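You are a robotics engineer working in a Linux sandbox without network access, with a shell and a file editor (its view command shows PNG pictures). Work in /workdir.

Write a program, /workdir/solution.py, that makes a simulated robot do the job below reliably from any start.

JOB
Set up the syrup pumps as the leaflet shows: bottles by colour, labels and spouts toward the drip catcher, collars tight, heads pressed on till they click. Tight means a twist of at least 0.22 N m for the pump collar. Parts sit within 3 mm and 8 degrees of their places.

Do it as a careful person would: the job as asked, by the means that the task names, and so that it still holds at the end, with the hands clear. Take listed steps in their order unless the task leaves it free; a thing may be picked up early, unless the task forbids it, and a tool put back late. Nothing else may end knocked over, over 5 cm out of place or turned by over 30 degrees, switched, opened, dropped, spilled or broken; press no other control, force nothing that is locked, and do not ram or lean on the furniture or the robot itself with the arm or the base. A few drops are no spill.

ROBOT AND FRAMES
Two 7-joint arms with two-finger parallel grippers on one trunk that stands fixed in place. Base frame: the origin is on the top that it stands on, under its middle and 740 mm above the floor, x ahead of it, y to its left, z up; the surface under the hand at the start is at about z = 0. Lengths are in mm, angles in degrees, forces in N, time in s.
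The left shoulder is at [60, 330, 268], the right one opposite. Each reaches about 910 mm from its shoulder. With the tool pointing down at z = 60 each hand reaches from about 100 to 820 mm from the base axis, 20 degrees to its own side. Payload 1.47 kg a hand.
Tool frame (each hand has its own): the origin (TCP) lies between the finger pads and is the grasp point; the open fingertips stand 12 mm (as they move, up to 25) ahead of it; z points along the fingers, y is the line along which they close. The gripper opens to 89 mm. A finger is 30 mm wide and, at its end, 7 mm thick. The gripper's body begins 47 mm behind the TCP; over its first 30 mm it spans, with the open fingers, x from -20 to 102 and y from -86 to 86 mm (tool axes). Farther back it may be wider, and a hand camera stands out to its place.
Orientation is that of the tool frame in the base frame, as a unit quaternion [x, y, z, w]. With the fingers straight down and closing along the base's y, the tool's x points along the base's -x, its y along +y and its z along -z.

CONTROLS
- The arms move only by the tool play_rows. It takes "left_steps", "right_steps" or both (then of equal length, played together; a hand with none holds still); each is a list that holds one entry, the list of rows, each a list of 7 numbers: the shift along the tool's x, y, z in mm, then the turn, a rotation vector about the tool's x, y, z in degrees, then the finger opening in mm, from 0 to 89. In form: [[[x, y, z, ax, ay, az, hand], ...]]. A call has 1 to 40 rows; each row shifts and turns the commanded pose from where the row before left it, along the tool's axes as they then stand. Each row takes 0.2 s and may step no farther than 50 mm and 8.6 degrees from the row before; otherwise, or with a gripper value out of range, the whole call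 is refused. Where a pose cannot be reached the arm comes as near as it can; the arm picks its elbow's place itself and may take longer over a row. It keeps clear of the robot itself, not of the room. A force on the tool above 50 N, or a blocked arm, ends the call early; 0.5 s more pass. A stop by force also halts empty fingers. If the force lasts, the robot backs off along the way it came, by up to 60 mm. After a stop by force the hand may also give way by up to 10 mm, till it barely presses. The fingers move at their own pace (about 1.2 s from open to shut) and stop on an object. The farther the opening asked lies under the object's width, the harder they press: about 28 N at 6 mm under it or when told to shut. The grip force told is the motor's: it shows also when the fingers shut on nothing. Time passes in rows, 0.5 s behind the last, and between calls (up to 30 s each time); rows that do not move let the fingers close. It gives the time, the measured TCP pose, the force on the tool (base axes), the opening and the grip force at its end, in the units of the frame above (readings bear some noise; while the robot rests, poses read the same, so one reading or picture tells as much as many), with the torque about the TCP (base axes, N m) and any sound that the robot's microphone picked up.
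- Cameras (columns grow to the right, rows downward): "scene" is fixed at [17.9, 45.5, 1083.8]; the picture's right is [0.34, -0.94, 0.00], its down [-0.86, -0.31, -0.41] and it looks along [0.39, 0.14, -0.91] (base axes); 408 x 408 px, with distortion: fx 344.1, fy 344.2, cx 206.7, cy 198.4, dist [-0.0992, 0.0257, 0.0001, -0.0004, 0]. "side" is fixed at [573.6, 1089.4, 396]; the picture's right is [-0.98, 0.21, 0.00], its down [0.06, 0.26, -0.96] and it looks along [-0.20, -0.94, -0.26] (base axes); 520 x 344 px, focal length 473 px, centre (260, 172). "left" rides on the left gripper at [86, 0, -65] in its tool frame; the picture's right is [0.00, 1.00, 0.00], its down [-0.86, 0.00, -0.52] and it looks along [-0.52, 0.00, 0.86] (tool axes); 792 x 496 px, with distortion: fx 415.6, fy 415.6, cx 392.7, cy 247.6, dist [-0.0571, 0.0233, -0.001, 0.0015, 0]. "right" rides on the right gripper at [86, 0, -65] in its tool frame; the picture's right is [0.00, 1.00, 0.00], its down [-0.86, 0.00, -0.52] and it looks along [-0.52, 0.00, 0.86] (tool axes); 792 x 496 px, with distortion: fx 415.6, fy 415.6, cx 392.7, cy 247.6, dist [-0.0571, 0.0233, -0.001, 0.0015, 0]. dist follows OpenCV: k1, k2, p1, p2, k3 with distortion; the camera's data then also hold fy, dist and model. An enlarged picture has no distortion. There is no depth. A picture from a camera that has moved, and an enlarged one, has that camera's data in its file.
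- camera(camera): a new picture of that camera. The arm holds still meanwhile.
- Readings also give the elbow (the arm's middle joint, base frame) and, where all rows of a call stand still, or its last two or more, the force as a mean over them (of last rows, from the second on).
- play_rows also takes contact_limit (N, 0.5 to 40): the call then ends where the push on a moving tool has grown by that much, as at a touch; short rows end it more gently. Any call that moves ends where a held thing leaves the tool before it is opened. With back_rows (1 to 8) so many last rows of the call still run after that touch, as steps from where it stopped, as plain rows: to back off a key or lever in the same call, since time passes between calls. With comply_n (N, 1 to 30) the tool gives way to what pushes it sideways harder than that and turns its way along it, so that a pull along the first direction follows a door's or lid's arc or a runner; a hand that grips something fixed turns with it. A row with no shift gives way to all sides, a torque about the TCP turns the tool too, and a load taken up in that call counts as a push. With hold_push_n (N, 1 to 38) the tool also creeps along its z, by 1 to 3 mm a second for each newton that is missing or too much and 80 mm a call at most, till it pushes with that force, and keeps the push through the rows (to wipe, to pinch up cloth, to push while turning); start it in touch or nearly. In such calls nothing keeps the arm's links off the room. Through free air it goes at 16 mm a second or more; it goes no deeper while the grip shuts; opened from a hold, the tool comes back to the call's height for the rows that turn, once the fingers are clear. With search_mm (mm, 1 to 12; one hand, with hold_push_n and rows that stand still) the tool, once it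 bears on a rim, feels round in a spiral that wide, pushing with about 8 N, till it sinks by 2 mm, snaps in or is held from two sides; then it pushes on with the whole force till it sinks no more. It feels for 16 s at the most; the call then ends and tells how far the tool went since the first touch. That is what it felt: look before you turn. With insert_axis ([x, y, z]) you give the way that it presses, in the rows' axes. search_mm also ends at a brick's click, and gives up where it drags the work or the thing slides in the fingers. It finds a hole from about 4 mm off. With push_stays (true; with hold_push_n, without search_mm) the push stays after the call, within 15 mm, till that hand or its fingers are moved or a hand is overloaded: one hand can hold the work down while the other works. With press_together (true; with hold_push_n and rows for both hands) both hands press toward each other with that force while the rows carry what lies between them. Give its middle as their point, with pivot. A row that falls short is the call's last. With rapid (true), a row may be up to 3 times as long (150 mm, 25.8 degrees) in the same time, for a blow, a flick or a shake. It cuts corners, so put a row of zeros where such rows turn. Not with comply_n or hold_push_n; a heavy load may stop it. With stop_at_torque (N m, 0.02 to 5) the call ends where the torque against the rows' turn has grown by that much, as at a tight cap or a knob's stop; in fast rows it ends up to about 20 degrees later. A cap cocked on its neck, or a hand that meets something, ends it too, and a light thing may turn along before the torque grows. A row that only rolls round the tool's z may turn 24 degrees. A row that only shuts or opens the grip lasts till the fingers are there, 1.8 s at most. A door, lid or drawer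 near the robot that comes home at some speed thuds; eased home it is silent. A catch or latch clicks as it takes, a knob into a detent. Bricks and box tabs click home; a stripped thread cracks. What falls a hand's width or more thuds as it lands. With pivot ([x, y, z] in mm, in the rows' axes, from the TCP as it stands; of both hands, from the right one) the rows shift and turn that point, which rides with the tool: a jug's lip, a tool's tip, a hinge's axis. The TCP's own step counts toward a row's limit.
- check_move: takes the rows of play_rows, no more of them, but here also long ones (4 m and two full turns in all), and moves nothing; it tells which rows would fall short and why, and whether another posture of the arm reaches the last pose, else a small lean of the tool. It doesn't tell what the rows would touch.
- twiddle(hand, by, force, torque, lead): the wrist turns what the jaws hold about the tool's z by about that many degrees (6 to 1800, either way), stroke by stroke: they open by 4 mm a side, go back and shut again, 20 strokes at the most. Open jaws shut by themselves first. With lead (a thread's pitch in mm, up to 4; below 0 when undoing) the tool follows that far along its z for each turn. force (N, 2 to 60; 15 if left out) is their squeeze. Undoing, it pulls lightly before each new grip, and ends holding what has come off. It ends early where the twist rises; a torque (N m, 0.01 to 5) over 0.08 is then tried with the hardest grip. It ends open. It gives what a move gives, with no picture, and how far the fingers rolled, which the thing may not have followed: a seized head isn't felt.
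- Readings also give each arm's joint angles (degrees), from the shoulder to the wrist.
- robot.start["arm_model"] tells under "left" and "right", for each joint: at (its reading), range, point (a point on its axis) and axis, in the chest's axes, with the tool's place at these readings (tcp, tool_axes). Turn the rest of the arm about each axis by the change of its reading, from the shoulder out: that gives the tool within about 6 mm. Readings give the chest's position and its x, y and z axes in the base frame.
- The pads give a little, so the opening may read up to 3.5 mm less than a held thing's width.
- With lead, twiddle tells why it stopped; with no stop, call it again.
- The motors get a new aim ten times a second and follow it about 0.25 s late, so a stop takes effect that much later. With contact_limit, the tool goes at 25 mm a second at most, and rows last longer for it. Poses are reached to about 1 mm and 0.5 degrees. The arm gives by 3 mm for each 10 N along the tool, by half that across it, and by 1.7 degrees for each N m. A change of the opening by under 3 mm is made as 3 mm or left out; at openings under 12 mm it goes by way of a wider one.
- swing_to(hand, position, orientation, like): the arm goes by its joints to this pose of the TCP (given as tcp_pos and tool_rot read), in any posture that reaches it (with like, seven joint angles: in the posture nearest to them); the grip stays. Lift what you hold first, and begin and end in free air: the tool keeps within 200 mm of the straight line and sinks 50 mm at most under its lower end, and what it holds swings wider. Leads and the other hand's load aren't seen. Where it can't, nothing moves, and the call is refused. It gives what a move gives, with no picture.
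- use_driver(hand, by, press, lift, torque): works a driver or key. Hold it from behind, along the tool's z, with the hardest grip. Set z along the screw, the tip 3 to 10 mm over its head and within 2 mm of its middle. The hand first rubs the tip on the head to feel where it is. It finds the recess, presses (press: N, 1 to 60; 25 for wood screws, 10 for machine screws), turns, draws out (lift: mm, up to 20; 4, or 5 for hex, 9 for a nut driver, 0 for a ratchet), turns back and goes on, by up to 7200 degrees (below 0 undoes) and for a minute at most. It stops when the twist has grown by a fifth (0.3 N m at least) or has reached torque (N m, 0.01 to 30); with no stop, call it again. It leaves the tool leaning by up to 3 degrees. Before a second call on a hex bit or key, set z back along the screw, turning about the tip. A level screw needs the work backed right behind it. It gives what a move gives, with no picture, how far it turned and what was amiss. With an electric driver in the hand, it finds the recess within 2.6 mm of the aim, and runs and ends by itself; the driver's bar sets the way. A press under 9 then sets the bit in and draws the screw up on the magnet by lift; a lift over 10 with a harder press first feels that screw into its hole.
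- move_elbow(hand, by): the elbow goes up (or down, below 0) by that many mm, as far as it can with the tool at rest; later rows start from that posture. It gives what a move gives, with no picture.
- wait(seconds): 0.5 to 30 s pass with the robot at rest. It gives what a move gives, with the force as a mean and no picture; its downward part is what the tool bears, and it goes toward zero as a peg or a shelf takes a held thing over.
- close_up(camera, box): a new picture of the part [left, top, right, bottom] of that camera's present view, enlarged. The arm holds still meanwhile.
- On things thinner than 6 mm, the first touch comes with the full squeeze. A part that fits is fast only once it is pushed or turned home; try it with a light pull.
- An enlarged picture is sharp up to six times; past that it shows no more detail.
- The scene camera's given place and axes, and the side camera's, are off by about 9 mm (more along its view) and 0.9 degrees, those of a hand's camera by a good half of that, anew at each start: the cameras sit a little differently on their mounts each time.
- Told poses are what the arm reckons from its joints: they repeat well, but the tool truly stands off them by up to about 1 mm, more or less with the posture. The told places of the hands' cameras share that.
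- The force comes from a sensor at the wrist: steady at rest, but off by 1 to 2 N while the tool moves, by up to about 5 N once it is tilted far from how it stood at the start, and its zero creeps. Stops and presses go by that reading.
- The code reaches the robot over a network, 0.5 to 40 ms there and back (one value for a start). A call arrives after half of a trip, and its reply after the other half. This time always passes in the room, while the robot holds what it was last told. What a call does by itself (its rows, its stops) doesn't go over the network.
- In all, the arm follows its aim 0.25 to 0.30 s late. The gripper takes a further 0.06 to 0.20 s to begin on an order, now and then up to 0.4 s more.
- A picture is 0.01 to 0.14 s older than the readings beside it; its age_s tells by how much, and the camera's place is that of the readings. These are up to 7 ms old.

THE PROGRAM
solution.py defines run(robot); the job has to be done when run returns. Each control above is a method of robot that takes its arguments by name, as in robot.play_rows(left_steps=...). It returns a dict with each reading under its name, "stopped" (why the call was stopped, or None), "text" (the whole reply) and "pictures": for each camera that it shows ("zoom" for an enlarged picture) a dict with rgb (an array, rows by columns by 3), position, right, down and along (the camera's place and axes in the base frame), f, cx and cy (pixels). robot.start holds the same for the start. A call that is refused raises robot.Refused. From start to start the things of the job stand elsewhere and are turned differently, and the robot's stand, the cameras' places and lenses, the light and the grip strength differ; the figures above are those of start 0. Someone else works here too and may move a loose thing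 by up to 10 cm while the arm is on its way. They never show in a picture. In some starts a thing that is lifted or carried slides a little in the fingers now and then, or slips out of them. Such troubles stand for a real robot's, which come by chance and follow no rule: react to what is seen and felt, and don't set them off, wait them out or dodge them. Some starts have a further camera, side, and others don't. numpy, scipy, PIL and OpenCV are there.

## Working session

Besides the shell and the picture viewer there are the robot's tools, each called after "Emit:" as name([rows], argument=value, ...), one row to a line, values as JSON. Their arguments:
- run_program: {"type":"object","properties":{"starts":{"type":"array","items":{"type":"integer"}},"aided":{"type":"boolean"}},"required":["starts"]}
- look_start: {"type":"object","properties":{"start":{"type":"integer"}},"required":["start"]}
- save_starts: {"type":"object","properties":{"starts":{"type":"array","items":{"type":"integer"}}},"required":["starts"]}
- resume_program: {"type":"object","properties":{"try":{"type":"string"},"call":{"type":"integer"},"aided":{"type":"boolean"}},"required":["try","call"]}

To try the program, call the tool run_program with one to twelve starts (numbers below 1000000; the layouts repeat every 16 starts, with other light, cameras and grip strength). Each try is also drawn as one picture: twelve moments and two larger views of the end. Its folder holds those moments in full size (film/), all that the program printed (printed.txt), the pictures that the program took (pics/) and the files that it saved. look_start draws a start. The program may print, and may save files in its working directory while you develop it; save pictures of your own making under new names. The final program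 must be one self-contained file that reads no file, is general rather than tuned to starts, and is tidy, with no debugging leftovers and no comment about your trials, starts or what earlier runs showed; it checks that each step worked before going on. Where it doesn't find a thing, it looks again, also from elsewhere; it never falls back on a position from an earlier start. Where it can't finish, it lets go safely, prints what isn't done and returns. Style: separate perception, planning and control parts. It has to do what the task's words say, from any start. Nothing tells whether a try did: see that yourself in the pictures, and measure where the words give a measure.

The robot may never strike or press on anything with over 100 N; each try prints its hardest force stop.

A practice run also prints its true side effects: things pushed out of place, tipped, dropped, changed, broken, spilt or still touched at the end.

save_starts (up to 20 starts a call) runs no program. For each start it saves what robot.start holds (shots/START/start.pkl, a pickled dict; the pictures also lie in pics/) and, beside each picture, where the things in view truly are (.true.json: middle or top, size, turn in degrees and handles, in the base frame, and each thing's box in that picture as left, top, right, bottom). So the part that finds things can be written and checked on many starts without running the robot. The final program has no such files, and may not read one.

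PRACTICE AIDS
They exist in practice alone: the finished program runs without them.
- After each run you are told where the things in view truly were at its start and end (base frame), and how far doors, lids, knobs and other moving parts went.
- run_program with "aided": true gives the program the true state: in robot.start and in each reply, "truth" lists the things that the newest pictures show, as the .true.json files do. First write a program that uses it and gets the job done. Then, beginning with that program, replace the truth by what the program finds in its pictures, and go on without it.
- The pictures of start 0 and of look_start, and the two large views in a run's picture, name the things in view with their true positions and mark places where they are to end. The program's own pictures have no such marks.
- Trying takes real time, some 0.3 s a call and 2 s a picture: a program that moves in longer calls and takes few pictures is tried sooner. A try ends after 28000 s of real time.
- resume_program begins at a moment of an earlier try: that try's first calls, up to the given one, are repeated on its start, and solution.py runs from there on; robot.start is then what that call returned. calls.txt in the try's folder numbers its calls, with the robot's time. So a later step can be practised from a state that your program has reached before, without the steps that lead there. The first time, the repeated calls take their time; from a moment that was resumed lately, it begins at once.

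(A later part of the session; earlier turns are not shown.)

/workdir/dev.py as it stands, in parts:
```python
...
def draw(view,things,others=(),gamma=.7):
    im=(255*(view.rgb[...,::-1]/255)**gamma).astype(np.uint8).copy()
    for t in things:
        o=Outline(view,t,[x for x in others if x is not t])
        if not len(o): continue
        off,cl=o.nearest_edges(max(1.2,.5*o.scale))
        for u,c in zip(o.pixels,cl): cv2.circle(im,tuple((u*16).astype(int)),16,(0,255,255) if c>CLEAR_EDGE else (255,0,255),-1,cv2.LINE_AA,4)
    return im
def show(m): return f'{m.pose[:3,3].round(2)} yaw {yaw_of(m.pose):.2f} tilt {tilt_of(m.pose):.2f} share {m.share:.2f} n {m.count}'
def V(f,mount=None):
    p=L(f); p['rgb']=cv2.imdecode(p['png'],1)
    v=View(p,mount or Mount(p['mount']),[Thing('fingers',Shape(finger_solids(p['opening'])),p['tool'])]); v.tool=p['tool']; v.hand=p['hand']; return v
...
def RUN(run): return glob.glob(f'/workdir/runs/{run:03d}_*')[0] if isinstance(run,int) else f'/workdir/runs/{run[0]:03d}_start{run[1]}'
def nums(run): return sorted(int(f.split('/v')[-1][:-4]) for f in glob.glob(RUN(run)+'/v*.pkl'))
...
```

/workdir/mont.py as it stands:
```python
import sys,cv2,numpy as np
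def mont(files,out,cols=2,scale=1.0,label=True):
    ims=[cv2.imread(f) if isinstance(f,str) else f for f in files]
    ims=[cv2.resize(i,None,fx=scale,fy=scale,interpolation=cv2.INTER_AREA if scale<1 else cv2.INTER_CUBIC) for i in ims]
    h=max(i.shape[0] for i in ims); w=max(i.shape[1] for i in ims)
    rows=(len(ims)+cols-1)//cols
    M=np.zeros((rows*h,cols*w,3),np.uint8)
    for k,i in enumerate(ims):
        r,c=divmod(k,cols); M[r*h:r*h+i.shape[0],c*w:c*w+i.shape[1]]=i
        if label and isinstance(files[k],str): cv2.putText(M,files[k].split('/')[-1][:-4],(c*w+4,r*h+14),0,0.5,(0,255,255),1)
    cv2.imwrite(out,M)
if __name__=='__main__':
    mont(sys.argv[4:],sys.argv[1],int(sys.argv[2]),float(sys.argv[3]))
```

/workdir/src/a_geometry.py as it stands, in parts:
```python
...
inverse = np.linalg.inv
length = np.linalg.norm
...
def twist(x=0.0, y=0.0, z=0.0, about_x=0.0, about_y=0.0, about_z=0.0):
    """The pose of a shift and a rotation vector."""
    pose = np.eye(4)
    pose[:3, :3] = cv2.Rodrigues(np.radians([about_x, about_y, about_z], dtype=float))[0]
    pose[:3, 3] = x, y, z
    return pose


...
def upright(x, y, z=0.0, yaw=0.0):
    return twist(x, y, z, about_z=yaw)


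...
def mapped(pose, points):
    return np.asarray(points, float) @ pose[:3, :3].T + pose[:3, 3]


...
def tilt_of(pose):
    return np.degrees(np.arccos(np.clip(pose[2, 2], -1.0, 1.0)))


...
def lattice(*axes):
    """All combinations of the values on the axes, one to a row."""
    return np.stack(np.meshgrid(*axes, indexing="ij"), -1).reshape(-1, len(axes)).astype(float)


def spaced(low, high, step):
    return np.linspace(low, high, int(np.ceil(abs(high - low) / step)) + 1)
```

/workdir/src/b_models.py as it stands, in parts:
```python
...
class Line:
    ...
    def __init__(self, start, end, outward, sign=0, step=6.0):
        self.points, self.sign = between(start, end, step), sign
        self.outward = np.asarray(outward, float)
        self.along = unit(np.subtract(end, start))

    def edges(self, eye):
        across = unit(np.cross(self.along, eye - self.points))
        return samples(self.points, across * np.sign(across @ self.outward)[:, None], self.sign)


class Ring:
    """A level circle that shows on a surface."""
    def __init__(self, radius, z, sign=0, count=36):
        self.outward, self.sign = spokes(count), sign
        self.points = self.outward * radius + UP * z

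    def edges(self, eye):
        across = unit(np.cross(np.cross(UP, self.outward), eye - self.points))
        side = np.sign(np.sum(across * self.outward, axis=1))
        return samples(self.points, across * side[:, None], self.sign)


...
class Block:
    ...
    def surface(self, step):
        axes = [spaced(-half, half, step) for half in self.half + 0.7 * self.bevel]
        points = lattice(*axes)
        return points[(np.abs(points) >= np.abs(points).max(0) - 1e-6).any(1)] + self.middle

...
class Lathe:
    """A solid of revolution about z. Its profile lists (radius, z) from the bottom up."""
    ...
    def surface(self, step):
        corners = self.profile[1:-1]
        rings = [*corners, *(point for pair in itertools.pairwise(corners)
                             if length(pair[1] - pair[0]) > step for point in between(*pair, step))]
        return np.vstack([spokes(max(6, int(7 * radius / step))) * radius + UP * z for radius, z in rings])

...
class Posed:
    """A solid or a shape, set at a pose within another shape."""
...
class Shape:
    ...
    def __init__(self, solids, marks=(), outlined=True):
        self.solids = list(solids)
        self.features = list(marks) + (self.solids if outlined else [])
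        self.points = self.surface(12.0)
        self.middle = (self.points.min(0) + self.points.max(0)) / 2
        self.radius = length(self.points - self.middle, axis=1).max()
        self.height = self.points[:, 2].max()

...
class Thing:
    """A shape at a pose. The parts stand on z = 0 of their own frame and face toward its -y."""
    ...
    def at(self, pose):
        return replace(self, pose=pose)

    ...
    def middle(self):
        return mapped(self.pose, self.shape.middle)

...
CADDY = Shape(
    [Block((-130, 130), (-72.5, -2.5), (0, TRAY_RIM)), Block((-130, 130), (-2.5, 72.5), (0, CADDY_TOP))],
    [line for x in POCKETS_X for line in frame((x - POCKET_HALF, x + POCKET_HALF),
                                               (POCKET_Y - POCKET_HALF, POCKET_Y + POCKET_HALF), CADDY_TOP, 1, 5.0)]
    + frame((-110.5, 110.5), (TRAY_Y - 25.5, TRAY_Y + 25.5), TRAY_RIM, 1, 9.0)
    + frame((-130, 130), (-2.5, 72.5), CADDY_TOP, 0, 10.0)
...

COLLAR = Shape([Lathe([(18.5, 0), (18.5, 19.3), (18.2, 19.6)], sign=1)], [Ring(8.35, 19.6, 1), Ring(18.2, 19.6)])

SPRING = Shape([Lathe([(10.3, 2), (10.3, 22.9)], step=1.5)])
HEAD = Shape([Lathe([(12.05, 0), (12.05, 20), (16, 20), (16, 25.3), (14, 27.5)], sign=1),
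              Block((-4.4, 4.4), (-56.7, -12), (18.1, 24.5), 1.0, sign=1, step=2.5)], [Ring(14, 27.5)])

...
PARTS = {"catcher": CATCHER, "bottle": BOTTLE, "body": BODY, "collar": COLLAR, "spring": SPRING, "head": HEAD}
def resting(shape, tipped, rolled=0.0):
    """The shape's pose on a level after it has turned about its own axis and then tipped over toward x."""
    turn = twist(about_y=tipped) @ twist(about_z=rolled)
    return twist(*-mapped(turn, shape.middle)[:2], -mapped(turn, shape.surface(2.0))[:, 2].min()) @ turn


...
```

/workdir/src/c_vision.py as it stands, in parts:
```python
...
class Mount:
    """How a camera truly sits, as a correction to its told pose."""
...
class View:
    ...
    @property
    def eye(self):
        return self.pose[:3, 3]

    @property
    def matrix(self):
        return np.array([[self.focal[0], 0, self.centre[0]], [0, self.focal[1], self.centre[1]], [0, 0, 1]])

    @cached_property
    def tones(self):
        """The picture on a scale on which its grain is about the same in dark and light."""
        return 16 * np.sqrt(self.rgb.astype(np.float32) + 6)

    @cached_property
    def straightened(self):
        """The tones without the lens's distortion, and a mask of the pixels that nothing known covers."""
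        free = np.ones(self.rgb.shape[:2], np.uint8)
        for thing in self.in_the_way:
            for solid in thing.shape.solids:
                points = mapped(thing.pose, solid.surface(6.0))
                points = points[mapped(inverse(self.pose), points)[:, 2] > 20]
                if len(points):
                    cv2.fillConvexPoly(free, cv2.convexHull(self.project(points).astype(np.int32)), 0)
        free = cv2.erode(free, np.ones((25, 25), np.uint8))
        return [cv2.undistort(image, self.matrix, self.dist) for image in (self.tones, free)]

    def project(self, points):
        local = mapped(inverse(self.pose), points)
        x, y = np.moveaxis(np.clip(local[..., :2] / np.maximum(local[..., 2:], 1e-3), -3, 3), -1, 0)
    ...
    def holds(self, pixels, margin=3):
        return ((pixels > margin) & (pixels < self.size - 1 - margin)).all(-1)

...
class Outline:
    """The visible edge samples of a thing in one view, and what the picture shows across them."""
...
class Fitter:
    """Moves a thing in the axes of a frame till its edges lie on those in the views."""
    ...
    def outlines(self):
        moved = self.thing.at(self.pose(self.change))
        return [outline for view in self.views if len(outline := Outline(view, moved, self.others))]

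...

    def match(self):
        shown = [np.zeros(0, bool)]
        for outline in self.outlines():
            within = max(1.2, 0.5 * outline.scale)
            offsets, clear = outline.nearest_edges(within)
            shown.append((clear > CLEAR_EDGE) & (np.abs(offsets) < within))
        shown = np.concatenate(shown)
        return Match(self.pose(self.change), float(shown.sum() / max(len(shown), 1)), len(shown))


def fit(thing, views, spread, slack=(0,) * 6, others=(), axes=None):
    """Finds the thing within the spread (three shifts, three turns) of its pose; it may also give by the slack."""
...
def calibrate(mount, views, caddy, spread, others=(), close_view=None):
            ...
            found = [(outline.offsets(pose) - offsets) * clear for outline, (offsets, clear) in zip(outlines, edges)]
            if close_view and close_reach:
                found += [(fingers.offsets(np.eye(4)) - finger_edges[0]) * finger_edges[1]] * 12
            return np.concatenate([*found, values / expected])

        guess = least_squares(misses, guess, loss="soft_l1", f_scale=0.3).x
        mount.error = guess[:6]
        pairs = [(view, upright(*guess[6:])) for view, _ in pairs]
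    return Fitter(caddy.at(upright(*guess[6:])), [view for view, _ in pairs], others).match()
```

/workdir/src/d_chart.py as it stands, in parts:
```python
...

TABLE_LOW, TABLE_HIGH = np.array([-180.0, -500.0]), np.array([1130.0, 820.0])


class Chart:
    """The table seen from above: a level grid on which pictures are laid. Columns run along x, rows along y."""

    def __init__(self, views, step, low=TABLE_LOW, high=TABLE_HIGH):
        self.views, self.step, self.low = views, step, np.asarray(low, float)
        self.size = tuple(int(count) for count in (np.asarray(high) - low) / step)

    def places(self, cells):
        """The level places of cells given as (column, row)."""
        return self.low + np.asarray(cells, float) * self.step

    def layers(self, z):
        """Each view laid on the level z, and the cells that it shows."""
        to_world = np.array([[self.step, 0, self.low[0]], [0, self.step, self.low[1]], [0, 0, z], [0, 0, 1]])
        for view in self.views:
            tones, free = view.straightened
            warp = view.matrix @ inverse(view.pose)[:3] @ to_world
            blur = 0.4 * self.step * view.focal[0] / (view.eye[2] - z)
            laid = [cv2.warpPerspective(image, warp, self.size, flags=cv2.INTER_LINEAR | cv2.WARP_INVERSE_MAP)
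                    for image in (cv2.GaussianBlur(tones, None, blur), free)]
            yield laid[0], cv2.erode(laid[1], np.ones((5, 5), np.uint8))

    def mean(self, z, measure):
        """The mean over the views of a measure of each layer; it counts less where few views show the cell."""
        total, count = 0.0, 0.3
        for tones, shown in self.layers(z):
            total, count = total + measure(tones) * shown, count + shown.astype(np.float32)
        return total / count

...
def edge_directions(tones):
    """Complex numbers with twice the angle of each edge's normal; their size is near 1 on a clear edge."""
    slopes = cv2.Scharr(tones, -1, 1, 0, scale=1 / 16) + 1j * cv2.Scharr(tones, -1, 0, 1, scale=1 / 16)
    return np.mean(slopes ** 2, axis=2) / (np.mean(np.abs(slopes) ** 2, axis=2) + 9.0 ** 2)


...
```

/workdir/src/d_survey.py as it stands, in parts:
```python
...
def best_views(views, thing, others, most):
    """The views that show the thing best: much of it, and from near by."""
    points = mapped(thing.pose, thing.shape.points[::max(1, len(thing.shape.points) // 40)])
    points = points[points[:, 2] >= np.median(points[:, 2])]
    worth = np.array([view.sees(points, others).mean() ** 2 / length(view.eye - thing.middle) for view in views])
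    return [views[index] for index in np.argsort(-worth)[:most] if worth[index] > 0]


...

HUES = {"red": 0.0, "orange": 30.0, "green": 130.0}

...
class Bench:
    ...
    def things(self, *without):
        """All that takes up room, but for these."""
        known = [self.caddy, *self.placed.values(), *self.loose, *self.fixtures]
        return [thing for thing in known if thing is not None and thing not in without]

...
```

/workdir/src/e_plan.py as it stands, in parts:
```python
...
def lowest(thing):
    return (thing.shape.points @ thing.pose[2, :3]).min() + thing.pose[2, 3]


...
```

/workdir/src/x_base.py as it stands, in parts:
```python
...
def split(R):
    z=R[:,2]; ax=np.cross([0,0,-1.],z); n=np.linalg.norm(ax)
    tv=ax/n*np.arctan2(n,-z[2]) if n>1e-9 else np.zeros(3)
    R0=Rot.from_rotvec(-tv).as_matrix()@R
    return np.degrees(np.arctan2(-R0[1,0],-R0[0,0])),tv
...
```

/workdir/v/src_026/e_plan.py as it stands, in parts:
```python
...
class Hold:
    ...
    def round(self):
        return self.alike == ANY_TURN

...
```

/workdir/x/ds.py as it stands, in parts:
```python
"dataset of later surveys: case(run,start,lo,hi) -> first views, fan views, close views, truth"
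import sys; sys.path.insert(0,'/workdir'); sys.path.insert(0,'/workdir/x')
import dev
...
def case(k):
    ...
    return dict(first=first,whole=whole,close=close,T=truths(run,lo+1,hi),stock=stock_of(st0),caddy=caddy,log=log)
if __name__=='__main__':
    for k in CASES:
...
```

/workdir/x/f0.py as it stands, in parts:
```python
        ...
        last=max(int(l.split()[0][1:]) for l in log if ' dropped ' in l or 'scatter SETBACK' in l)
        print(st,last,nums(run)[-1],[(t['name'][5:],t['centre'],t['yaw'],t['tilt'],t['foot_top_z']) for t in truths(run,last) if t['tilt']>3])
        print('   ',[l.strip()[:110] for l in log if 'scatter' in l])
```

```bash
cd /workdir; for f in runs/029*/log.txt runs/030*/log.txt; do echo $(echo $f | cut -c6-16) $(grep -m1 " caddy \[" $f | sed 's/.*share/share/') '|' $(grep -m1 calibrated $f | sed 's/.*calibrated//; s/tilt 0.0//'); done | cut -c1-170; python3 -c "
from dev import *
run=(30,1); ns=[n for n in nums(run) if 58<n<=76]
m=Mount(np.array([ 0.5,4.58,-4.46,0.13,0.3,-0.19])); c=Thing('caddy',CADDY,upright(424.87,92.14,-.64,-140.35))
vs=[V(f'{RUN(run)}/v{n:03d}.pkl',m) for n in ns]
for v in vs: print(show(Fitter(c,[v]).match()),'|',show(fit(c,[v],(4,4,4,0,0,.7),(0,0,0,1.5,1.5,0))))
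mont([draw(v,[c]) for v in vs],'v/m.png',3,.6)
"
```

```text
029_start19 share 0.95 n 1769] [-1.48 -1.93 2.46 0.08 0.26 0.47] | [-0.48 -0.84 2.61 0.26 0.13 0.53] [[443.16 180.76 0.08] yaw -156.25 share 0.96 n 1787] 6
029_start20 share 0.94 n 1743] [-1.1 -2.91 -3.27 -0.04 -0.24 0.17] | [-1.22 -1.35 -3.09 0.22 -0.26 0.24] [[364.28 234.32 -0.61] yaw -4.78 share 0.95 n 1786] 6
029_start21 share 0.91 n 1668] [-0.96 1.17 -1.87 0.11 -0. -0.3 ] | [ 0.18 0.82 -1.79 0.1 -0.18 -0.26] [[393.73 206.07 -0.09] yaw -138.31 share 0.94 n 1762] 6
029_start22 share 0.91 n 1725] [ 3.13 -2.23 -7.52 -0.04 -0.24 -0.12] | [ 1.89 -3.05 -7.97 -0.18 -0.08 -0.08] [[382.94 278.13 0. ] yaw -49.38 share 0.92 n 1789] 6
029_start23 share 0.93 n 1656] [-0.63 1.32 4.19 0.09 0.17 -0.16] | [-1.47 0.18 3.99 -0.05 0.27 -0.03] [[381.36 199.61 0.09] yaw -119.01 share 0.96 n 1758] 6
029_start24 share 0.92 n 1695] [ -5.44 -1.77 -10.17 -0.17 -0.28 0.08] | [ -4.39 -0.65 -10.43 -0.03 -0.47 0.16] [[357.79 339.29 0.23] yaw -56.08 share 0.95 n 1768] 6
029_start25 share 0.92 n 1742] [ -0.71 -6.72 -10.53 -0.26 -0.17 0.1 ] | [-1.49 -6.05 -9.85 -0.19 -0.07 0.07] [[287.05 170.71 -0.1 ] yaw -55.99 share 0.89 n 1814] 6
029_start27 share 0.92 n 1708] [ 1. 0.21 -2.09 -0.09 -0.08 0.02] | [ 1.03 0.96 -1.46 0.07 -0.12 0.04] [[359.47 251.24 -0.67] yaw 14.22 share 0.96 n 1782] 6
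029_start28 share 0.94 n 1693] [-3.74 -4.16 2.82 -0.14 -0.03 0.43] | [-4.27 -5.17 2.81 -0.27 0.04 0.53] [[412.02 176.75 -0.22] yaw -33.38 share 0.97 n 1813] 6
029_start29 share 0.90 n 1745] [-5.45 1.22 -6.91 -0.11 -0.4 -0.3 ] | [-5.27 2.5 -6.69 0.05 -0.41 -0.08] [[470.51 136.09 -0.23] yaw 40.69 share 0.93 n 1794] 6
029_start30 share 0.95 n 1698] [ 0.88 5.24 -3.97 -0.02 -0.05 0.04] | [ 0.33 5.09 -4.14 0.01 -0.01 0.02] [[415.79 182.79 -0.36] yaw 149.08 share 0.97 n 1781] 6
029_start31 share 0.94 n 1681] [-3.92 2.3 2.22 -0.02 0.51 -0.36] | [-4.88 2.21 2.68 -0.03 0.59 -0.26] [[455.11 171.61 -0.44] yaw 124.75 share 0.96 n 1782] 6
030_start0/ share 0.92 n 1726] [-1.31 -0.58 3.71 0.33 -0.42 -0.48] | [-0.65 -0.41 4.11 0.39 -0.56 -0.46] [[282.11 254.09 -0.59] yaw -28.97 share 0.92 n 1811] 6
030_start1/ share 0.92 n 1638] [ 0.51 3.72 -4.14 0.12 0.17 -0.28] | [ 0.5 4.58 -4.46 0.13 0.3 -0.19] [[424.87 92.14 -0.64] yaw -140.35 share 0.65 n 1758] 6
030_start11 share 0.91 n 1707] [ 1.13 2.25 -7.51 -0.1 -0.15 -0.15] | [ 0.63 2.58 -6.59 -0.01 -0.12 -0.05] [[359.59 251.38 -0.59] yaw 14.17 share 0.96 n 1784] 6
030_start20 share 0.95 n 1741] [-0.2 -2.23 -3.03 0.05 -0.36 0.17] | [-1.2 -1.38 -3.08 0.21 -0.26 0.27] [[364.27 234.49 -0.72] yaw -4.79 share 0.95 n 1786] 6
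030_start21 share 0.91 n 1667] [-1.17 1.28 -1.99 0.1 0.04 -0.28] | [ 0.15 0.77 -1.75 0.08 -0.15 -0.23] [[393.86 206.12 -0.29] yaw -138.31 share 0.96 n 1762] 6
030_start22 share 0.90 n 1646] [ 3.03 -2.7 -7.31 -0.1 -0.24 -0.16] | [ 1.88 -3.03 -7.97 -0.17 -0.07 -0.07] [[382.94 278.13 -0.03] yaw -49.40 share 0.91 n 1789] 6
030_start24 share 0.92 n 1696] [ -5.42 -1.43 -10.04 -0.13 -0.28 0.07] | [ -4.52 -0.55 -10.43 -0.01 -0.42 0.14] [[357.82 339.24 0.22] yaw -56.05 share 0.95 n 1768] 6
030_start29 share 0.91 n 1747] [-4.69 1.62 -6.92 -0.05 -0.5 -0.33] | [-5.25 2.53 -6.66 0.05 -0.42 -0.08] [[470.62 136.18 -0.4 ] yaw 40.69 share 0.93 n 1794] 6
030_start3/ share 0.94 n 1754] [-0.61 1.74 7.62 -0.17 0.39 0.27] | [-1.71 1.68 7.53 -0.15 0.53 0.34] [[444.52 182.67 -0.19] yaw -156.15 share 0.96 n 1785] 6
030_start30 share 0.94 n 1697] [ 0.63 5.03 -3.99 -0.05 -0.01 0.04] | [ 0.33 5.12 -4.14 0.03 -0.01 0.01] [[415.82 182.83 -0.39] yaw 149.09 share 0.97 n 1783] 6
030_start7/ share 0.93 n 1670] [ 0.09 1. 13.08 0.64 0.37 -0.16] | [ 0.8 1.56 13.34 0.71 0.23 -0.11] [[379.21 198.71 0.08] yaw -119.09 share 0.96 n 1758] 6
030_start9/ share 0.92 n 1730] [ 3.5 -2.42 -10.35 -0.08 0.29 -0.07] | [ 3.72 -1.74 -10.35 0.02 0.24 -0.02] [[287.11 169.33 -0.25] yaw -56.06 share 0.93 n 1813] 6
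[424.9  92.1  -0.6] yaw -140.35 tilt 0.00 share 0.44 n 303 | [425.5  93.5  -0.7] yaw -140.24 tilt 0.21 share 0.97 n 303
[424.9  92.1  -0.6] yaw -140.35 tilt 0.00 share 0.96 n 303 | [424.6  91.9  -1. ] yaw -140.39 tilt 0.22 share 0.97 n 303
[424.9  92.1  -0.6] yaw -140.35 tilt 0.00 share 0.58 n 271 | [424.6  91.    0.1] yaw -140.18 tilt 0.20 share 0.95 n 271
[424.9  92.1  -0.6] yaw -140.35 tilt 0.00 share 0.68 n 275 | [424.8  91.3   0.7] yaw -140.36 tilt 0.26 share 0.89 n 275
[424.9  92.1  -0.6] yaw -140.35 tilt 0.00 share 0.94 n 303 | [425.3  92.    1. ] yaw -140.37 tilt 0.20 share 0.98 n 303
[424.9  92.1  -0.6] yaw -140.35 tilt 0.00 share 0.31 n 303 | [425.5  91.6   1.4] yaw -140.29 tilt 0.11 share 0.97 n 303
```

View /workdir/v/m.png

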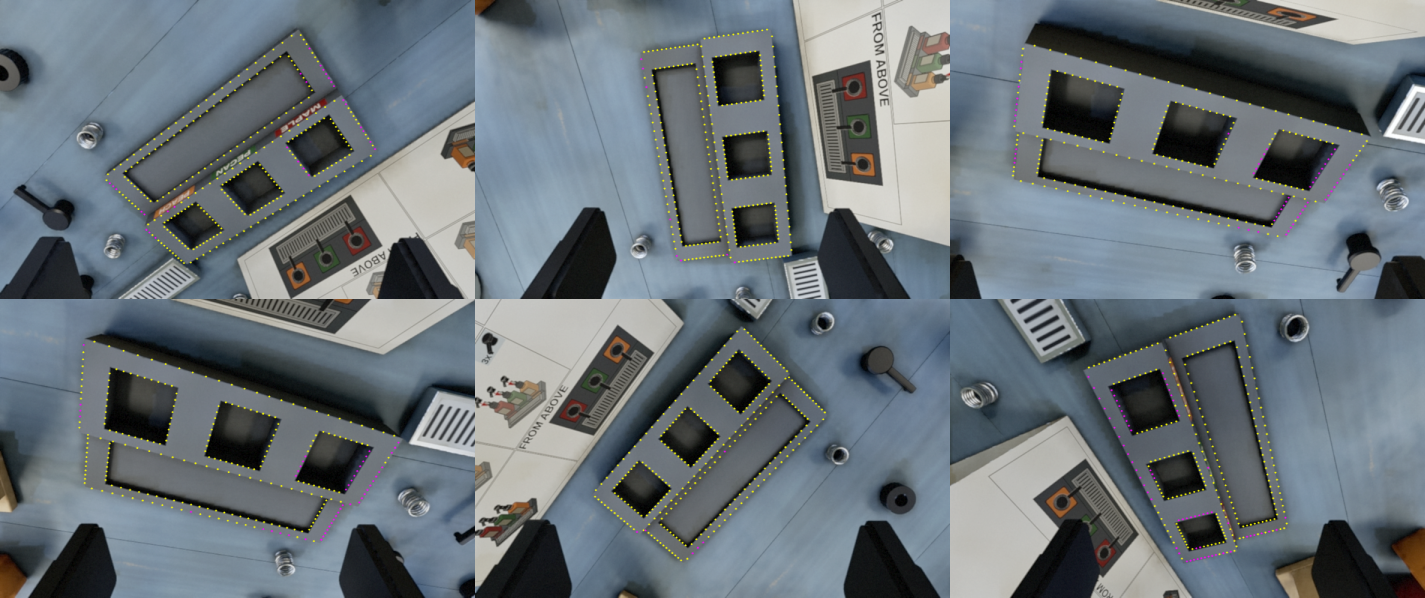

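```bash
cd /workdir; python3 - <<'E'
import re
p='src/c_vision.py'; s=open(p).read()
s=s.replace('''    @cached_property
    def straightened(self):
        """The tones without the lens's distortion, and a mask of the pixels that nothing known covers."""
        free = np.ones(self.rgb.shape[:2], np.uint8)
        for thing in self.in_the_way:
            for solid in thing.shape.solids:
                points = mapped(thing.pose, solid.surface(6.0))
                points = points[mapped(inverse(self.pose), points)[:, 2] > 20]
                if len(points):
                    cv2.fillConvexPoly(free, cv2.convexHull(self.project(points).astype(np.int32)), 0)
        free = cv2.erode(free, np.ones((25, 25), np.uint8))
        return [cv2.undistort(image, self.matrix, self.dist) for image in (self.tones, free)]
''','''    def uncovered(self, things, margin):
        """A mask of the pixels that lie farther than the margin from these things."""
        free = np.ones(self.rgb.shape[:2], np.uint8)
        for thing in things:
            for hull in thing.shape.hulls:
                points = mapped(thing.pose, hull)
                points = points[mapped(inverse(self.pose), points)[:, 2] > 20]
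                if len(points):
                    cv2.fillConvexPoly(free, cv2.convexHull(self.project(points).astype(np.int32)), 0)
        return cv2.erode(free, np.ones((2 * margin + 1,) * 2, np.uint8))

    def straightened(self, things):
        """The tones without the lens's distortion, and a mask of what neither the hand nor these things cover."""
        free = self.uncovered(self.in_the_way, 12) & self.uncovered(things, 2)
        return [cv2.undistort(image, self.matrix, self.dist) for image in (self.tones, free)]
''')
s=s.replace('''    def match(self):
        shown = [np.zeros(0, bool)]
        for outline in self.outlines():
            within = max(1.2, 0.5 * outline.scale)''','''    def match(self, reach=0.5):
        shown = [np.zeros(0, bool)]
        for outline in self.outlines():
            within = max(1.2, reach * outline.scale)''')
s=s.replace('[view for view, _ in pairs], others).match()','[view for view, _ in pairs], others).match(1.5)')
open(p,'w').write(s)
p='src/b_models.py'; s=open(p).read()
s=s.replace('''        self.points = self.surface(12.0)
''','''        self.hulls = [solid.surface(12.0) for solid in self.solids]
        self.points = np.vstack(self.hulls)
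''')
open(p,'w').write(s)
p='src/d_chart.py'; s=open(p).read()
s=s.replace('''    def __init__(self, views, step, low=TABLE_LOW, high=TABLE_HIGH):
        self.views, self.step, self.low = views, step, np.asarray(low, float)
''','''    def __init__(self, views, step, left_out=(), low=TABLE_LOW, high=TABLE_HIGH):
        self.views, self.step, self.left_out, self.low = views, step, left_out, np.asarray(low, float)
''').replace('view.straightened\n','view.straightened(self.left_out)\n')
open(p,'w').write(s)
E
cat > x/n1.py <<'E'
import sys; sys.path.insert(0,'/workdir/x')
from ds import *
def known_now(c):
    "parts that stand, by truth or unchanged"
    K=[c['caddy']]+[t for t in c['stock'] if t.name in('rack','jar','leaflet')]
    for t in c['T']:
        n=t['name'].split()[-1]
        if n=='caddy': K[0]=K[0].at(upright(*t['centre'][:2],0,t['yaw']))
        if n in PARTS and t['tilt']<3:
            p=upright(*t['centre'][:2],t['foot_top_z'][0],t['yaw'])@twist(y=20*(n=='head')); K.append(Thing(n,PARTS[n],p))
    return K
if __name__=='__main__':
  ims=[]
  for k in sys.argv[1:]:
    c=case(k); t0=time.time(); K=known_now(c); step=2.
    m=lambda tones: np.abs(edge_directions(tones))
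    ch=Chart(c['first'],step,[c['caddy']]+[t for t in c['stock'] if t.name!='wall']); A=ch.mean(10,m); B=Chart(c['whole'][:16],step,K).mean(10,m)
    N=ndimage.gaussian_filter(np.maximum(B-ndimage.maximum_filter(A,5),0),4)
    r,cc=np.nonzero(N==ndimage.maximum_filter(N,21)); o=np.argsort(-N[r,cc])[:9]
    F=[t for t in c['T'] if t['tilt']>3]
    print(k,f'{time.time()-t0:.1f}s',*[f"{ch.places((cc[i],r[i])).astype(int)}{N[r[i],cc[i]]:.2f}"+''.join('*'+t['name'][-4:] for t in F if length(ch.places((cc[i],r[i]))-t['centre'][:2])<max(t['size'])/2+10) for i in o])
    im=cv2.cvtColor(np.clip(N*900,0,255).astype(np.uint8),cv2.COLOR_GRAY2BGR); im[...,0]=np.clip(B*255,0,255)
    for t in F: cv2.circle(im,tuple(((np.array(t['centre'][:2])-ch.low)/step).astype(int)),20,(0,0,255),1)
    ims.append(im[::-1][60:560,30:530].copy())
  mont(ims,'/workdir/v/m.png',3,1.)
E
python3 x/n1.py 0 3 7 9 11 21 25 16 22 30 | cut -c1-260; python3 x/n1.py 0 7 9 11 21 25 >/dev/null
```

```text
0 2.2s [390 396]0.61*head [ 202 -258]0.58 [454 374]0.46*ttle [340 368]0.44*head [378  66]0.43*ring [494 424]0.40*ttle [258 482]0.37 [502 464]0.31*ttle [160  66]0.31*ring
3 1.6s [254 414]0.69*body [206 414]0.68*body [ 174 -200]0.48 [ 170 -168]0.47 [532 162]0.38 [294 292]0.37 [334 290]0.35 [494 206]0.33 [236  72]0.22*head
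7 1.7s [304 336]0.76*body [378 520]0.69*ring [264 408]0.64*body [226  50]0.63*llar*head [572 330]0.54*ring [284  54]0.53*head [ 254 -216]0.52 [262  20]0.49*head [ 280 -262]0.43
9 1.9s [282 506]0.72*body [308 536]0.72*body [300 -18]0.68*head [158  82]0.67*head [110 100]0.62*head [176 -14]0.55*llar [ 182 -132]0.52 [440 256]0.49*ttle [446 148]0.40*ttle
11 2.0s [314 450]0.68*body [340 476]0.66*body [388 134]0.60*head [260 428]0.58*body [190  92]0.56*ring [  58 -150]0.52 [264  22]0.51*head [380 392]0.31 [596 158]0.29
21 1.9s [242 230]0.69*ring [ 116 -136]0.45 [  70 -156]0.40 [152 252]0.17 [ 14 110]0.16 [594 466]0.12 [516 136]0.12 [572 242]0.08 [454 104]0.07
25 2.0s [ 192 -146]0.64 [66 42]0.39 [ 354 -254]0.17 [464 574]0.15 [516 388]0.15 [ 76 170]0.12 [338   0]0.08 [ 292 -232]0.06 [ 462 -282]0.05
16 1.8s [424 342]0.54*ttle [ 200 -258]0.53 [474 426]0.44*ttle [488 328]0.33*ttle [336 440]0.19 [430 532]0.17 [ 348 -170]0.09 [560 476]0.07 [ 304 -224]0.07
22 1.8s [ 130 -196]0.56 [312  40]0.29 [364  76]0.26 [506 372]0.13 [858 482]0.11 [  50 -308]0.08 [448 118]0.06 [ 104 -350]0.06 [334 -92]0.06
30 1.9s [ 132 -184]0.58 [370 -32]0.40 [342  44]0.15 [ 408 -134]0.15 [1050  136]0.11 [ 350 -162]0.09 [536  56]0.08 [ 60 314]0.05 [ 240 -276]0.05
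```

View /workdir/v/m.png

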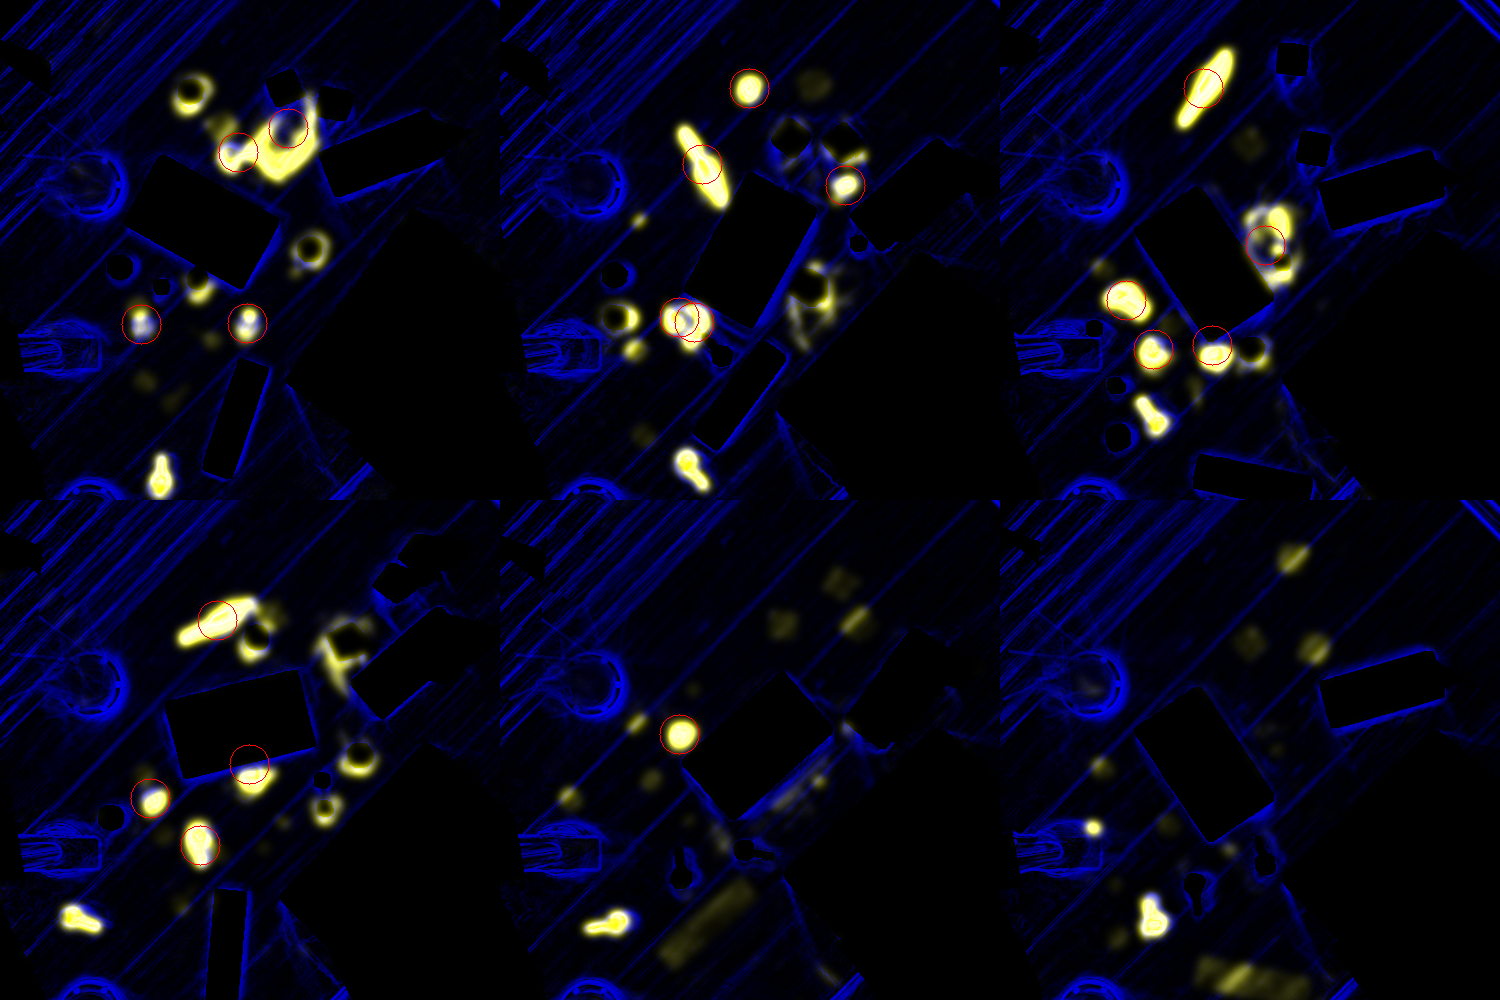

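```bash
cd /workdir; cp -r src v/src_030; cat src/a_geometry.py | sed -n 1,30p; python3 - <<'E'
p='src/b_models.py'; s=open(p).read()
s=s.replace('''[Ring(8.35, 19.6, 1), Ring(18.2, 19.6)])''','''
               [Ring(8.35, 19.6, 1), Ring(18.2, 19.6), Ring(15.0, 0, 1, 60)])''').replace("sign=1)], \n","sign=1)],\n")
s=s.replace('''sign=1, step=2.5)], [Ring(14, 27.5)])''','''sign=1, step=2.5),
              Posed(Lathe([(3, 11.5), (3, 18.1)], sign=1), twist(y=-52))],
             [Ring(14, 27.5), Ring(5.7, 0, 1, 18)])''')
open(p,'w').write(s)
p='src/d_chart.py'; s=open(p).read()
s+='''

def clutter(views, things):
    """A chart of how dense the edges lie just above the table, with these things left out."""
    return Chart(views, CLUTTER_STEP, things).mean(10.0, lambda tones: np.abs(edge_directions(tones)))


def new_patches(now, before):
    """The patches of the table that have become cluttered, the clearest first: each as its clearness and its points."""
    growth = ndimage.gaussian_filter(np.maximum(now - ndimage.maximum_filter(before, 5), 0), 4)
    labels, count = ndimage.label(growth > np.maximum(0.13, 0.35 * ndimage.maximum_filter(growth, 31)))
    patches = [(growth[labels == label].max(), TABLE_LOW + CLUTTER_STEP * np.argwhere(labels == label)[:, ::-1])
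               for label in range(1, count + 1)]
    return sorted(patches, key=lambda patch: -patch[0])


class EdgeMap:
    """A view's edges, coarse enough to try a thing at very many places near a point."""

    def __init__(self, view, point):
        self.view, self.shrink = view, min(1.0, 1.3 * length(view.eye - point) / view.focal[0])
        small = cv2.resize(view.tones, None, fx=self.shrink, fy=self.shrink, interpolation=cv2.INTER_AREA)
        self.field = np.pad(ndimage.gaussian_filter(edge_directions(small), 1.2).astype(np.complex64), 1)

    def scores(self, thing, shifts):
        """For each shift of the thing, the sum of how well its edge samples lie on edges; and their number."""
        outline = Outline(self.view, thing)
        moves = self.view.project(thing.middle + shifts) - self.view.project(thing.middle)
        columns, rows = (np.clip(((outline.pixels[:, axis] + moves[:, axis, None]) * self.shrink + 1.2).astype(int),
                                 0, size - 1) for axis, size in enumerate(self.field.shape[::-1]))
        return (self.field[rows, columns] @ (outline.normals @ [1, -1j]) ** 2).real, len(outline)
'''
s=s.replace('''np.array([1130.0, 820.0])
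''','''np.array([1130.0, 820.0])
CLUTTER_STEP = 2.0
''')
open(p,'w').write(s)
p='src/d_survey.py'; s=open(p).read()
s=s.replace('''HUES = {"red"''','''# How a part may have come to lie, on the table or against something: by how much it is tipped and rolled.
ATTITUDES = {"catcher": ((0, 0), (8, 0), (22, 90)),
             "bottle": ((0, 0), (90, 0), (72, 0), (108, 0), (20, 0)),
             "body": ((84.6, 0), (73, 0), (97, 0), (58, 0), (110, 0)),
             "collar": ((0, 0), (180, 0), (90, 0), (28, 0), (152, 0), (65, 0), (115, 0)),
             "spring": ((0, 0), (90, 0), (30, 0), (62, 0)),
             "head": ((0, 0), (180, 0), *itertools.product([78.7], (12, -8, -30, 168, 188, 210)))}


def recognise(name, feet, views, others):
    """The best match of a part that lies in any way with its middle over one of the points that the feet give."""
    shape, centre, guesses = PARTS[name], feet.mean(0), []
    maps = [EdgeMap(view, centre) for view in views]
    for attitude in ATTITUDES[name]:
        tries, rest = [], resting(shape, *attitude)
        for yaw in spaced(0, 360, np.degrees(5 / shape.radius))[1:]:
            thing = Thing(name, shape, upright(*centre, yaw) @ rest)
            scores, count = map(sum, zip(*(edges.scores(thing, feet - centre) for edges in maps)))
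            tries.append((scores.max() / (count + 20), upright(*feet[scores.argmax()], yaw) @ rest))
        guesses += sorted(tries, key=lambda found: -found[0])[:2]
    matches = []
    for _, pose in sorted(guesses, key=lambda found: -found[0])[:8]:
        thing = Thing(name, shape, pose)
        level = fit(thing, views, (3, 3, 3 * np.ptp(feet[:, 2]).clip(0, 1), 0, 0, 230 / shape.radius), others=others,
                    axes=twist(*thing.middle))
        free = fit(thing.at(level.pose), views, (1.5, 1.5, 2.5, 8, 8, 3), others=others, axes=twist(*thing.middle))
        matches += [level, replace(free, share=free.share - 0.06)]
        DBG(_, level, free)
    return max(matches, key=lambda match: match.share)


HUES = {"red"''')
open(p,'w').write(s)
E
cat > x/n2.py <<'E'
import sys; sys.path.insert(0,'/workdir/x')
from ds import *
verbose='-v' in sys.argv
dev.DBG=lambda s,a,b: verbose and print(f'     {s:.2f}',show(a),'|',show(b))
ims=[]
for k in [a for a in sys.argv[1:] if a[0]!='-']:
    k,*kinds=k.split(':'); c=case(k)
    for t in c['T']:
        name=t['name'].split()[-1]; p=np.array(t['centre'])
        if name not in PARTS or kinds and name not in kinds or t['foot_top_z'][0]>5 or name=='body' and t['tilt']<3: continue
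        close=[v for v in c['close'] if v.holds(v.project(p+lattice((-12,12),(-12,12),[0]))).all()][:3]
        if not close and t['tilt']<3: continue
        vs=close if len(close)>1 else close+best_views(c['whole'],Thing(name,PARTS[name],upright(*p[:2])),[],3)
        feet=lattice(p[0]+7+spaced(-24,24,2),p[1]-5+spaced(-24,24,2),[0.]); t0=time.time()
        m=recognise(name,feet,vs,[c['caddy']]); th=Thing(name,PARTS[name],m.pose)
        print(k,name,t['centre'],t['tilt'],len(close),'->',th.middle.round(),f'tilt {tilt_of(m.pose):.0f} low {lowest(th):.1f} share {m.share:.2f} n {m.count} {time.time()-t0:.0f}s',flush=True)
        if t['tilt']>3:
            v=vs[0]; px=v.project(th.middle); s=v.focal[0]/length(v.eye-th.middle); z=300/(2.3*th.shape.radius*s)
            ims.append(cv2.warpAffine(draw(v,[th]),np.array([[z,0,150-z*px[0]],[0,z,150-z*px[1]]]),(300,300),flags=cv2.INTER_AREA))
pickle.dump(ims,open(f'v/n2_{sys.argv[1][:2]}.pkl','wb'))
E
(python3 x/n2.py 7 0 21 22 > v/a.txt 2>&1 &); timeout 570 python3 x/n2.py 9 11 3 16 > v/b.txt 2>&1; cat v/a.txt v/b.txt
```

```text
"""Sets up the syrup station as its leaflet shows.

The parts of this file: geometry, models of the things, perception, planning,
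control, and the job itself. Lengths are in mm, angles in degrees, forces in N.
A pose is a 4 x 4 matrix.
"""
import collections
import contextlib
import itertools
from dataclasses import dataclass, field, replace
from functools import cache, cached_property

import cv2
import numpy as np
from scipy import ndimage
from scipy.optimize import least_squares
from scipy.spatial.transform import Rotation
from scipy.stats import qmc


# =============================================================================
# Geometry
# =============================================================================

UP = np.array([0.0, 0.0, 1.0])
inverse = np.linalg.inv
length = np.linalg.norm


def unit(vectors):
7 spring [379.0, 523.0, 11.0] 90 2 -> [379. 521.  14.] tilt 30 low -0.0 share 0.78 n 138 5s
7 spring [596.0, 212.0, 12.0] 0 2 -> [595. 211.  14.] tilt 2 low 2.8 share 0.71 n 138 5s
7 body [285.0, 370.0, 11.0] 85 0 -> [284. 370.  10.] tilt 85 low -0.0 share 0.86 n 712 44s
7 spring [570.0, 328.0, 11.0] 90 0 -> [571. 329.  14.] tilt 30 low 0.0 share 0.72 n 207 6s
7 collar [108.0, 149.0, 10.0] 0 2 -> [107. 148.  11.] tilt 0 low 0.9 share 0.84 n 296 11s
7 collar [239.0, 64.0, 10.0] 180 2 -> [238.  64.  10.] tilt 180 low -0.0 share 0.72 n 305 10s
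7 collar [111.0, 64.0, 10.0] 0 2 -> [111.  63.  11.] tilt 1 low 1.1 share 0.80 n 296 11s
7 head [268.0, 55.0, 10.0] 79 2 -> [268.  54.  11.] tilt 79 low 0.0 share 0.73 n 323 25s
0 spring [375.0, 53.0, 11.0] 90 0 -> [377.  47.  10.] tilt 90 low 0.0 share 0.64 n 207 7s
0 bottle [547.0, 492.0, 64.0] 0 2 -> [547. 491.  63.] tilt 1 low -0.6 share 0.67 n 255 19s
0 spring [162.0, 50.0, 11.0] 90 0 -> [163.  50.  14.] tilt 30 low 0.0 share 0.59 n 207 7s
0 bottle [456.0, 442.0, 25.0] 90 2 -> [457. 441.  31.] tilt 97 low 1.9 share 0.65 n 210 20s
0 spring [202.0, 125.0, 12.0] 0 2 -> [202. 124.  12.] tilt 1 low 1.6 share 0.73 n 138 4s
0 collar [119.0, 165.0, 10.0] 0 2 -> [119. 163.  10.] tilt 0 low -0.0 share 0.65 n 296 11s
0 collar [499.0, 200.0, 10.0] 0 2 -> [499. 200.  10.] tilt 0 low -0.0 share 0.66 n 296 11s
0 collar [261.0, 515.0, 10.0] 0 2 -> [261. 514.  10.] tilt 0 low -0.0 share 0.70 n 296 10s
0 head [357.0, 394.0, 14.0] 180 3 -> [357. 394.  13.] tilt 179 low -1.1 share 0.55 n 455 35s
21 spring [239.0, 231.0, 11.0] 90 0 -> [239. 230.  10.] tilt 90 low -0.0 share 0.66 n 207 7s
22 collar [332.0, 67.0, 10.0] 0 2 -> [333.  67.  10.] tilt 0 low 0.0 share 0.89 n 296 11s
22 collar [101.0, 72.0, 10.0] 0 3 -> [102.  73.  10.] tilt 0 low 0.0 share 0.86 n 436 16s
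22 collar [158.0, 34.0, 10.0] 0 3 -> [159.  34.  10.] tilt 1 low 0.2 share 0.83 n 404 17s
9 spring [445.0, 174.0, 12.0] 0 2 -> [446. 172.  12.] tilt 9 low -0.3 share 0.93 n 138 5s
9 bottle [411.0, 208.0, 25.0] 90 2 -> [410. 207.  26.] tilt 86 low -2.5 share 0.72 n 222 22s
9 body [287.0, 522.0, 11.0] 85 0 -> [287. 522.  10.] tilt 85 low 0.0 share 0.90 n 675 39s
9 collar [383.0, 0.0, 10.0] 0 2 -> [383.  -0.  10.] tilt 0 low 0.0 share 0.81 n 296 11s
9 collar [186.0, 0.0, 19.0] 90 2 -> [186.  -1.  18.] tilt 90 low -0.0 share 0.82 n 301 11s
9 collar [116.0, -176.0, 10.0] 0 2 -> [ 115. -177.   10.] tilt 0 low 0.0 share 0.87 n 297 9s
9 head [305.0, 9.0, 16.0] 79 1 -> [305.   9.  11.] tilt 79 low -0.0 share 0.65 n 562 44s
9 head [132.0, 99.0, 14.0] 180 0 -> [132.  97.  14.] tilt 180 low -0.0 share 0.66 n 469 33s
11 spring [524.0, 138.0, 12.0] 0 3 -> [525. 138.  12.] tilt 4 low 1.2 share 0.88 n 207 8s
11 spring [181.0, 103.0, 11.0] 90 0 -> [183.  97.  14.] tilt 30 low 0.0 share 0.69 n 207 6s
11 body [315.0, 458.0, 11.0] 85 1 -> [314. 459.  10.] tilt 85 low 0.0 share 0.86 n 877 53s
11 spring [530.0, 82.0, 12.0] 0 3 -> [530.  82.  13.] tilt 1 low 2.9 share 0.83 n 207 7s
11 collar [600.0, 188.0, 10.0] 0 2 -> [599. 189.  11.] tilt 1 low 0.4 share 0.76 n 296 11s
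11 collar [393.0, 424.0, 10.0] 0 2 -> [393. 424.  11.] tilt 1 low 0.7 share 0.78 n 296 10s
11 collar [101.0, 64.0, 10.0] 0 2 -> [100.  63.  11.] tilt 1 low 0.7 share 0.81 n 296 10s
11 head [280.0, 8.0, 14.0] 180 0 -> [279.   8.  14.] tilt 180 low 0.0 share 0.65 n 489 25s
11 head [378.0, 170.0, 16.0] 79 0 -> [378. 170.  18.] tilt 79 low 0.4 share 0.72 n 506 16s
3 spring [264.0, -7.0, 12.0] 0 2 -> [265.  -6.  13.] tilt 1 low 2.5 share 0.82 n 138 2s
3 spring [302.0, 250.0, 12.0] 0 2 -> [302. 250.  13.] tilt 3 low 1.9 share 0.74 n 138 2s
3 body [242.0, 417.0, 11.0] 85 0 -> [242. 418.  10.] tilt 85 low -0.0 share 0.91 n 684 19s
3 spring [420.0, 434.0, 12.0] 0 2 -> [420. 435.  13.] tilt 2 low 1.8 share 0.86 n 138 2s
3 head [233.0, 106.0, 19.0] 79 0 -> [237. 106.  25.] tilt 79 low 0.0 share 0.55 n 511 16s
16 bottle [480.0, 390.0, 25.0] 90 0 -> [480. 390.  24.] tilt 90 low -0.0 share 0.78 n 436 16s
```

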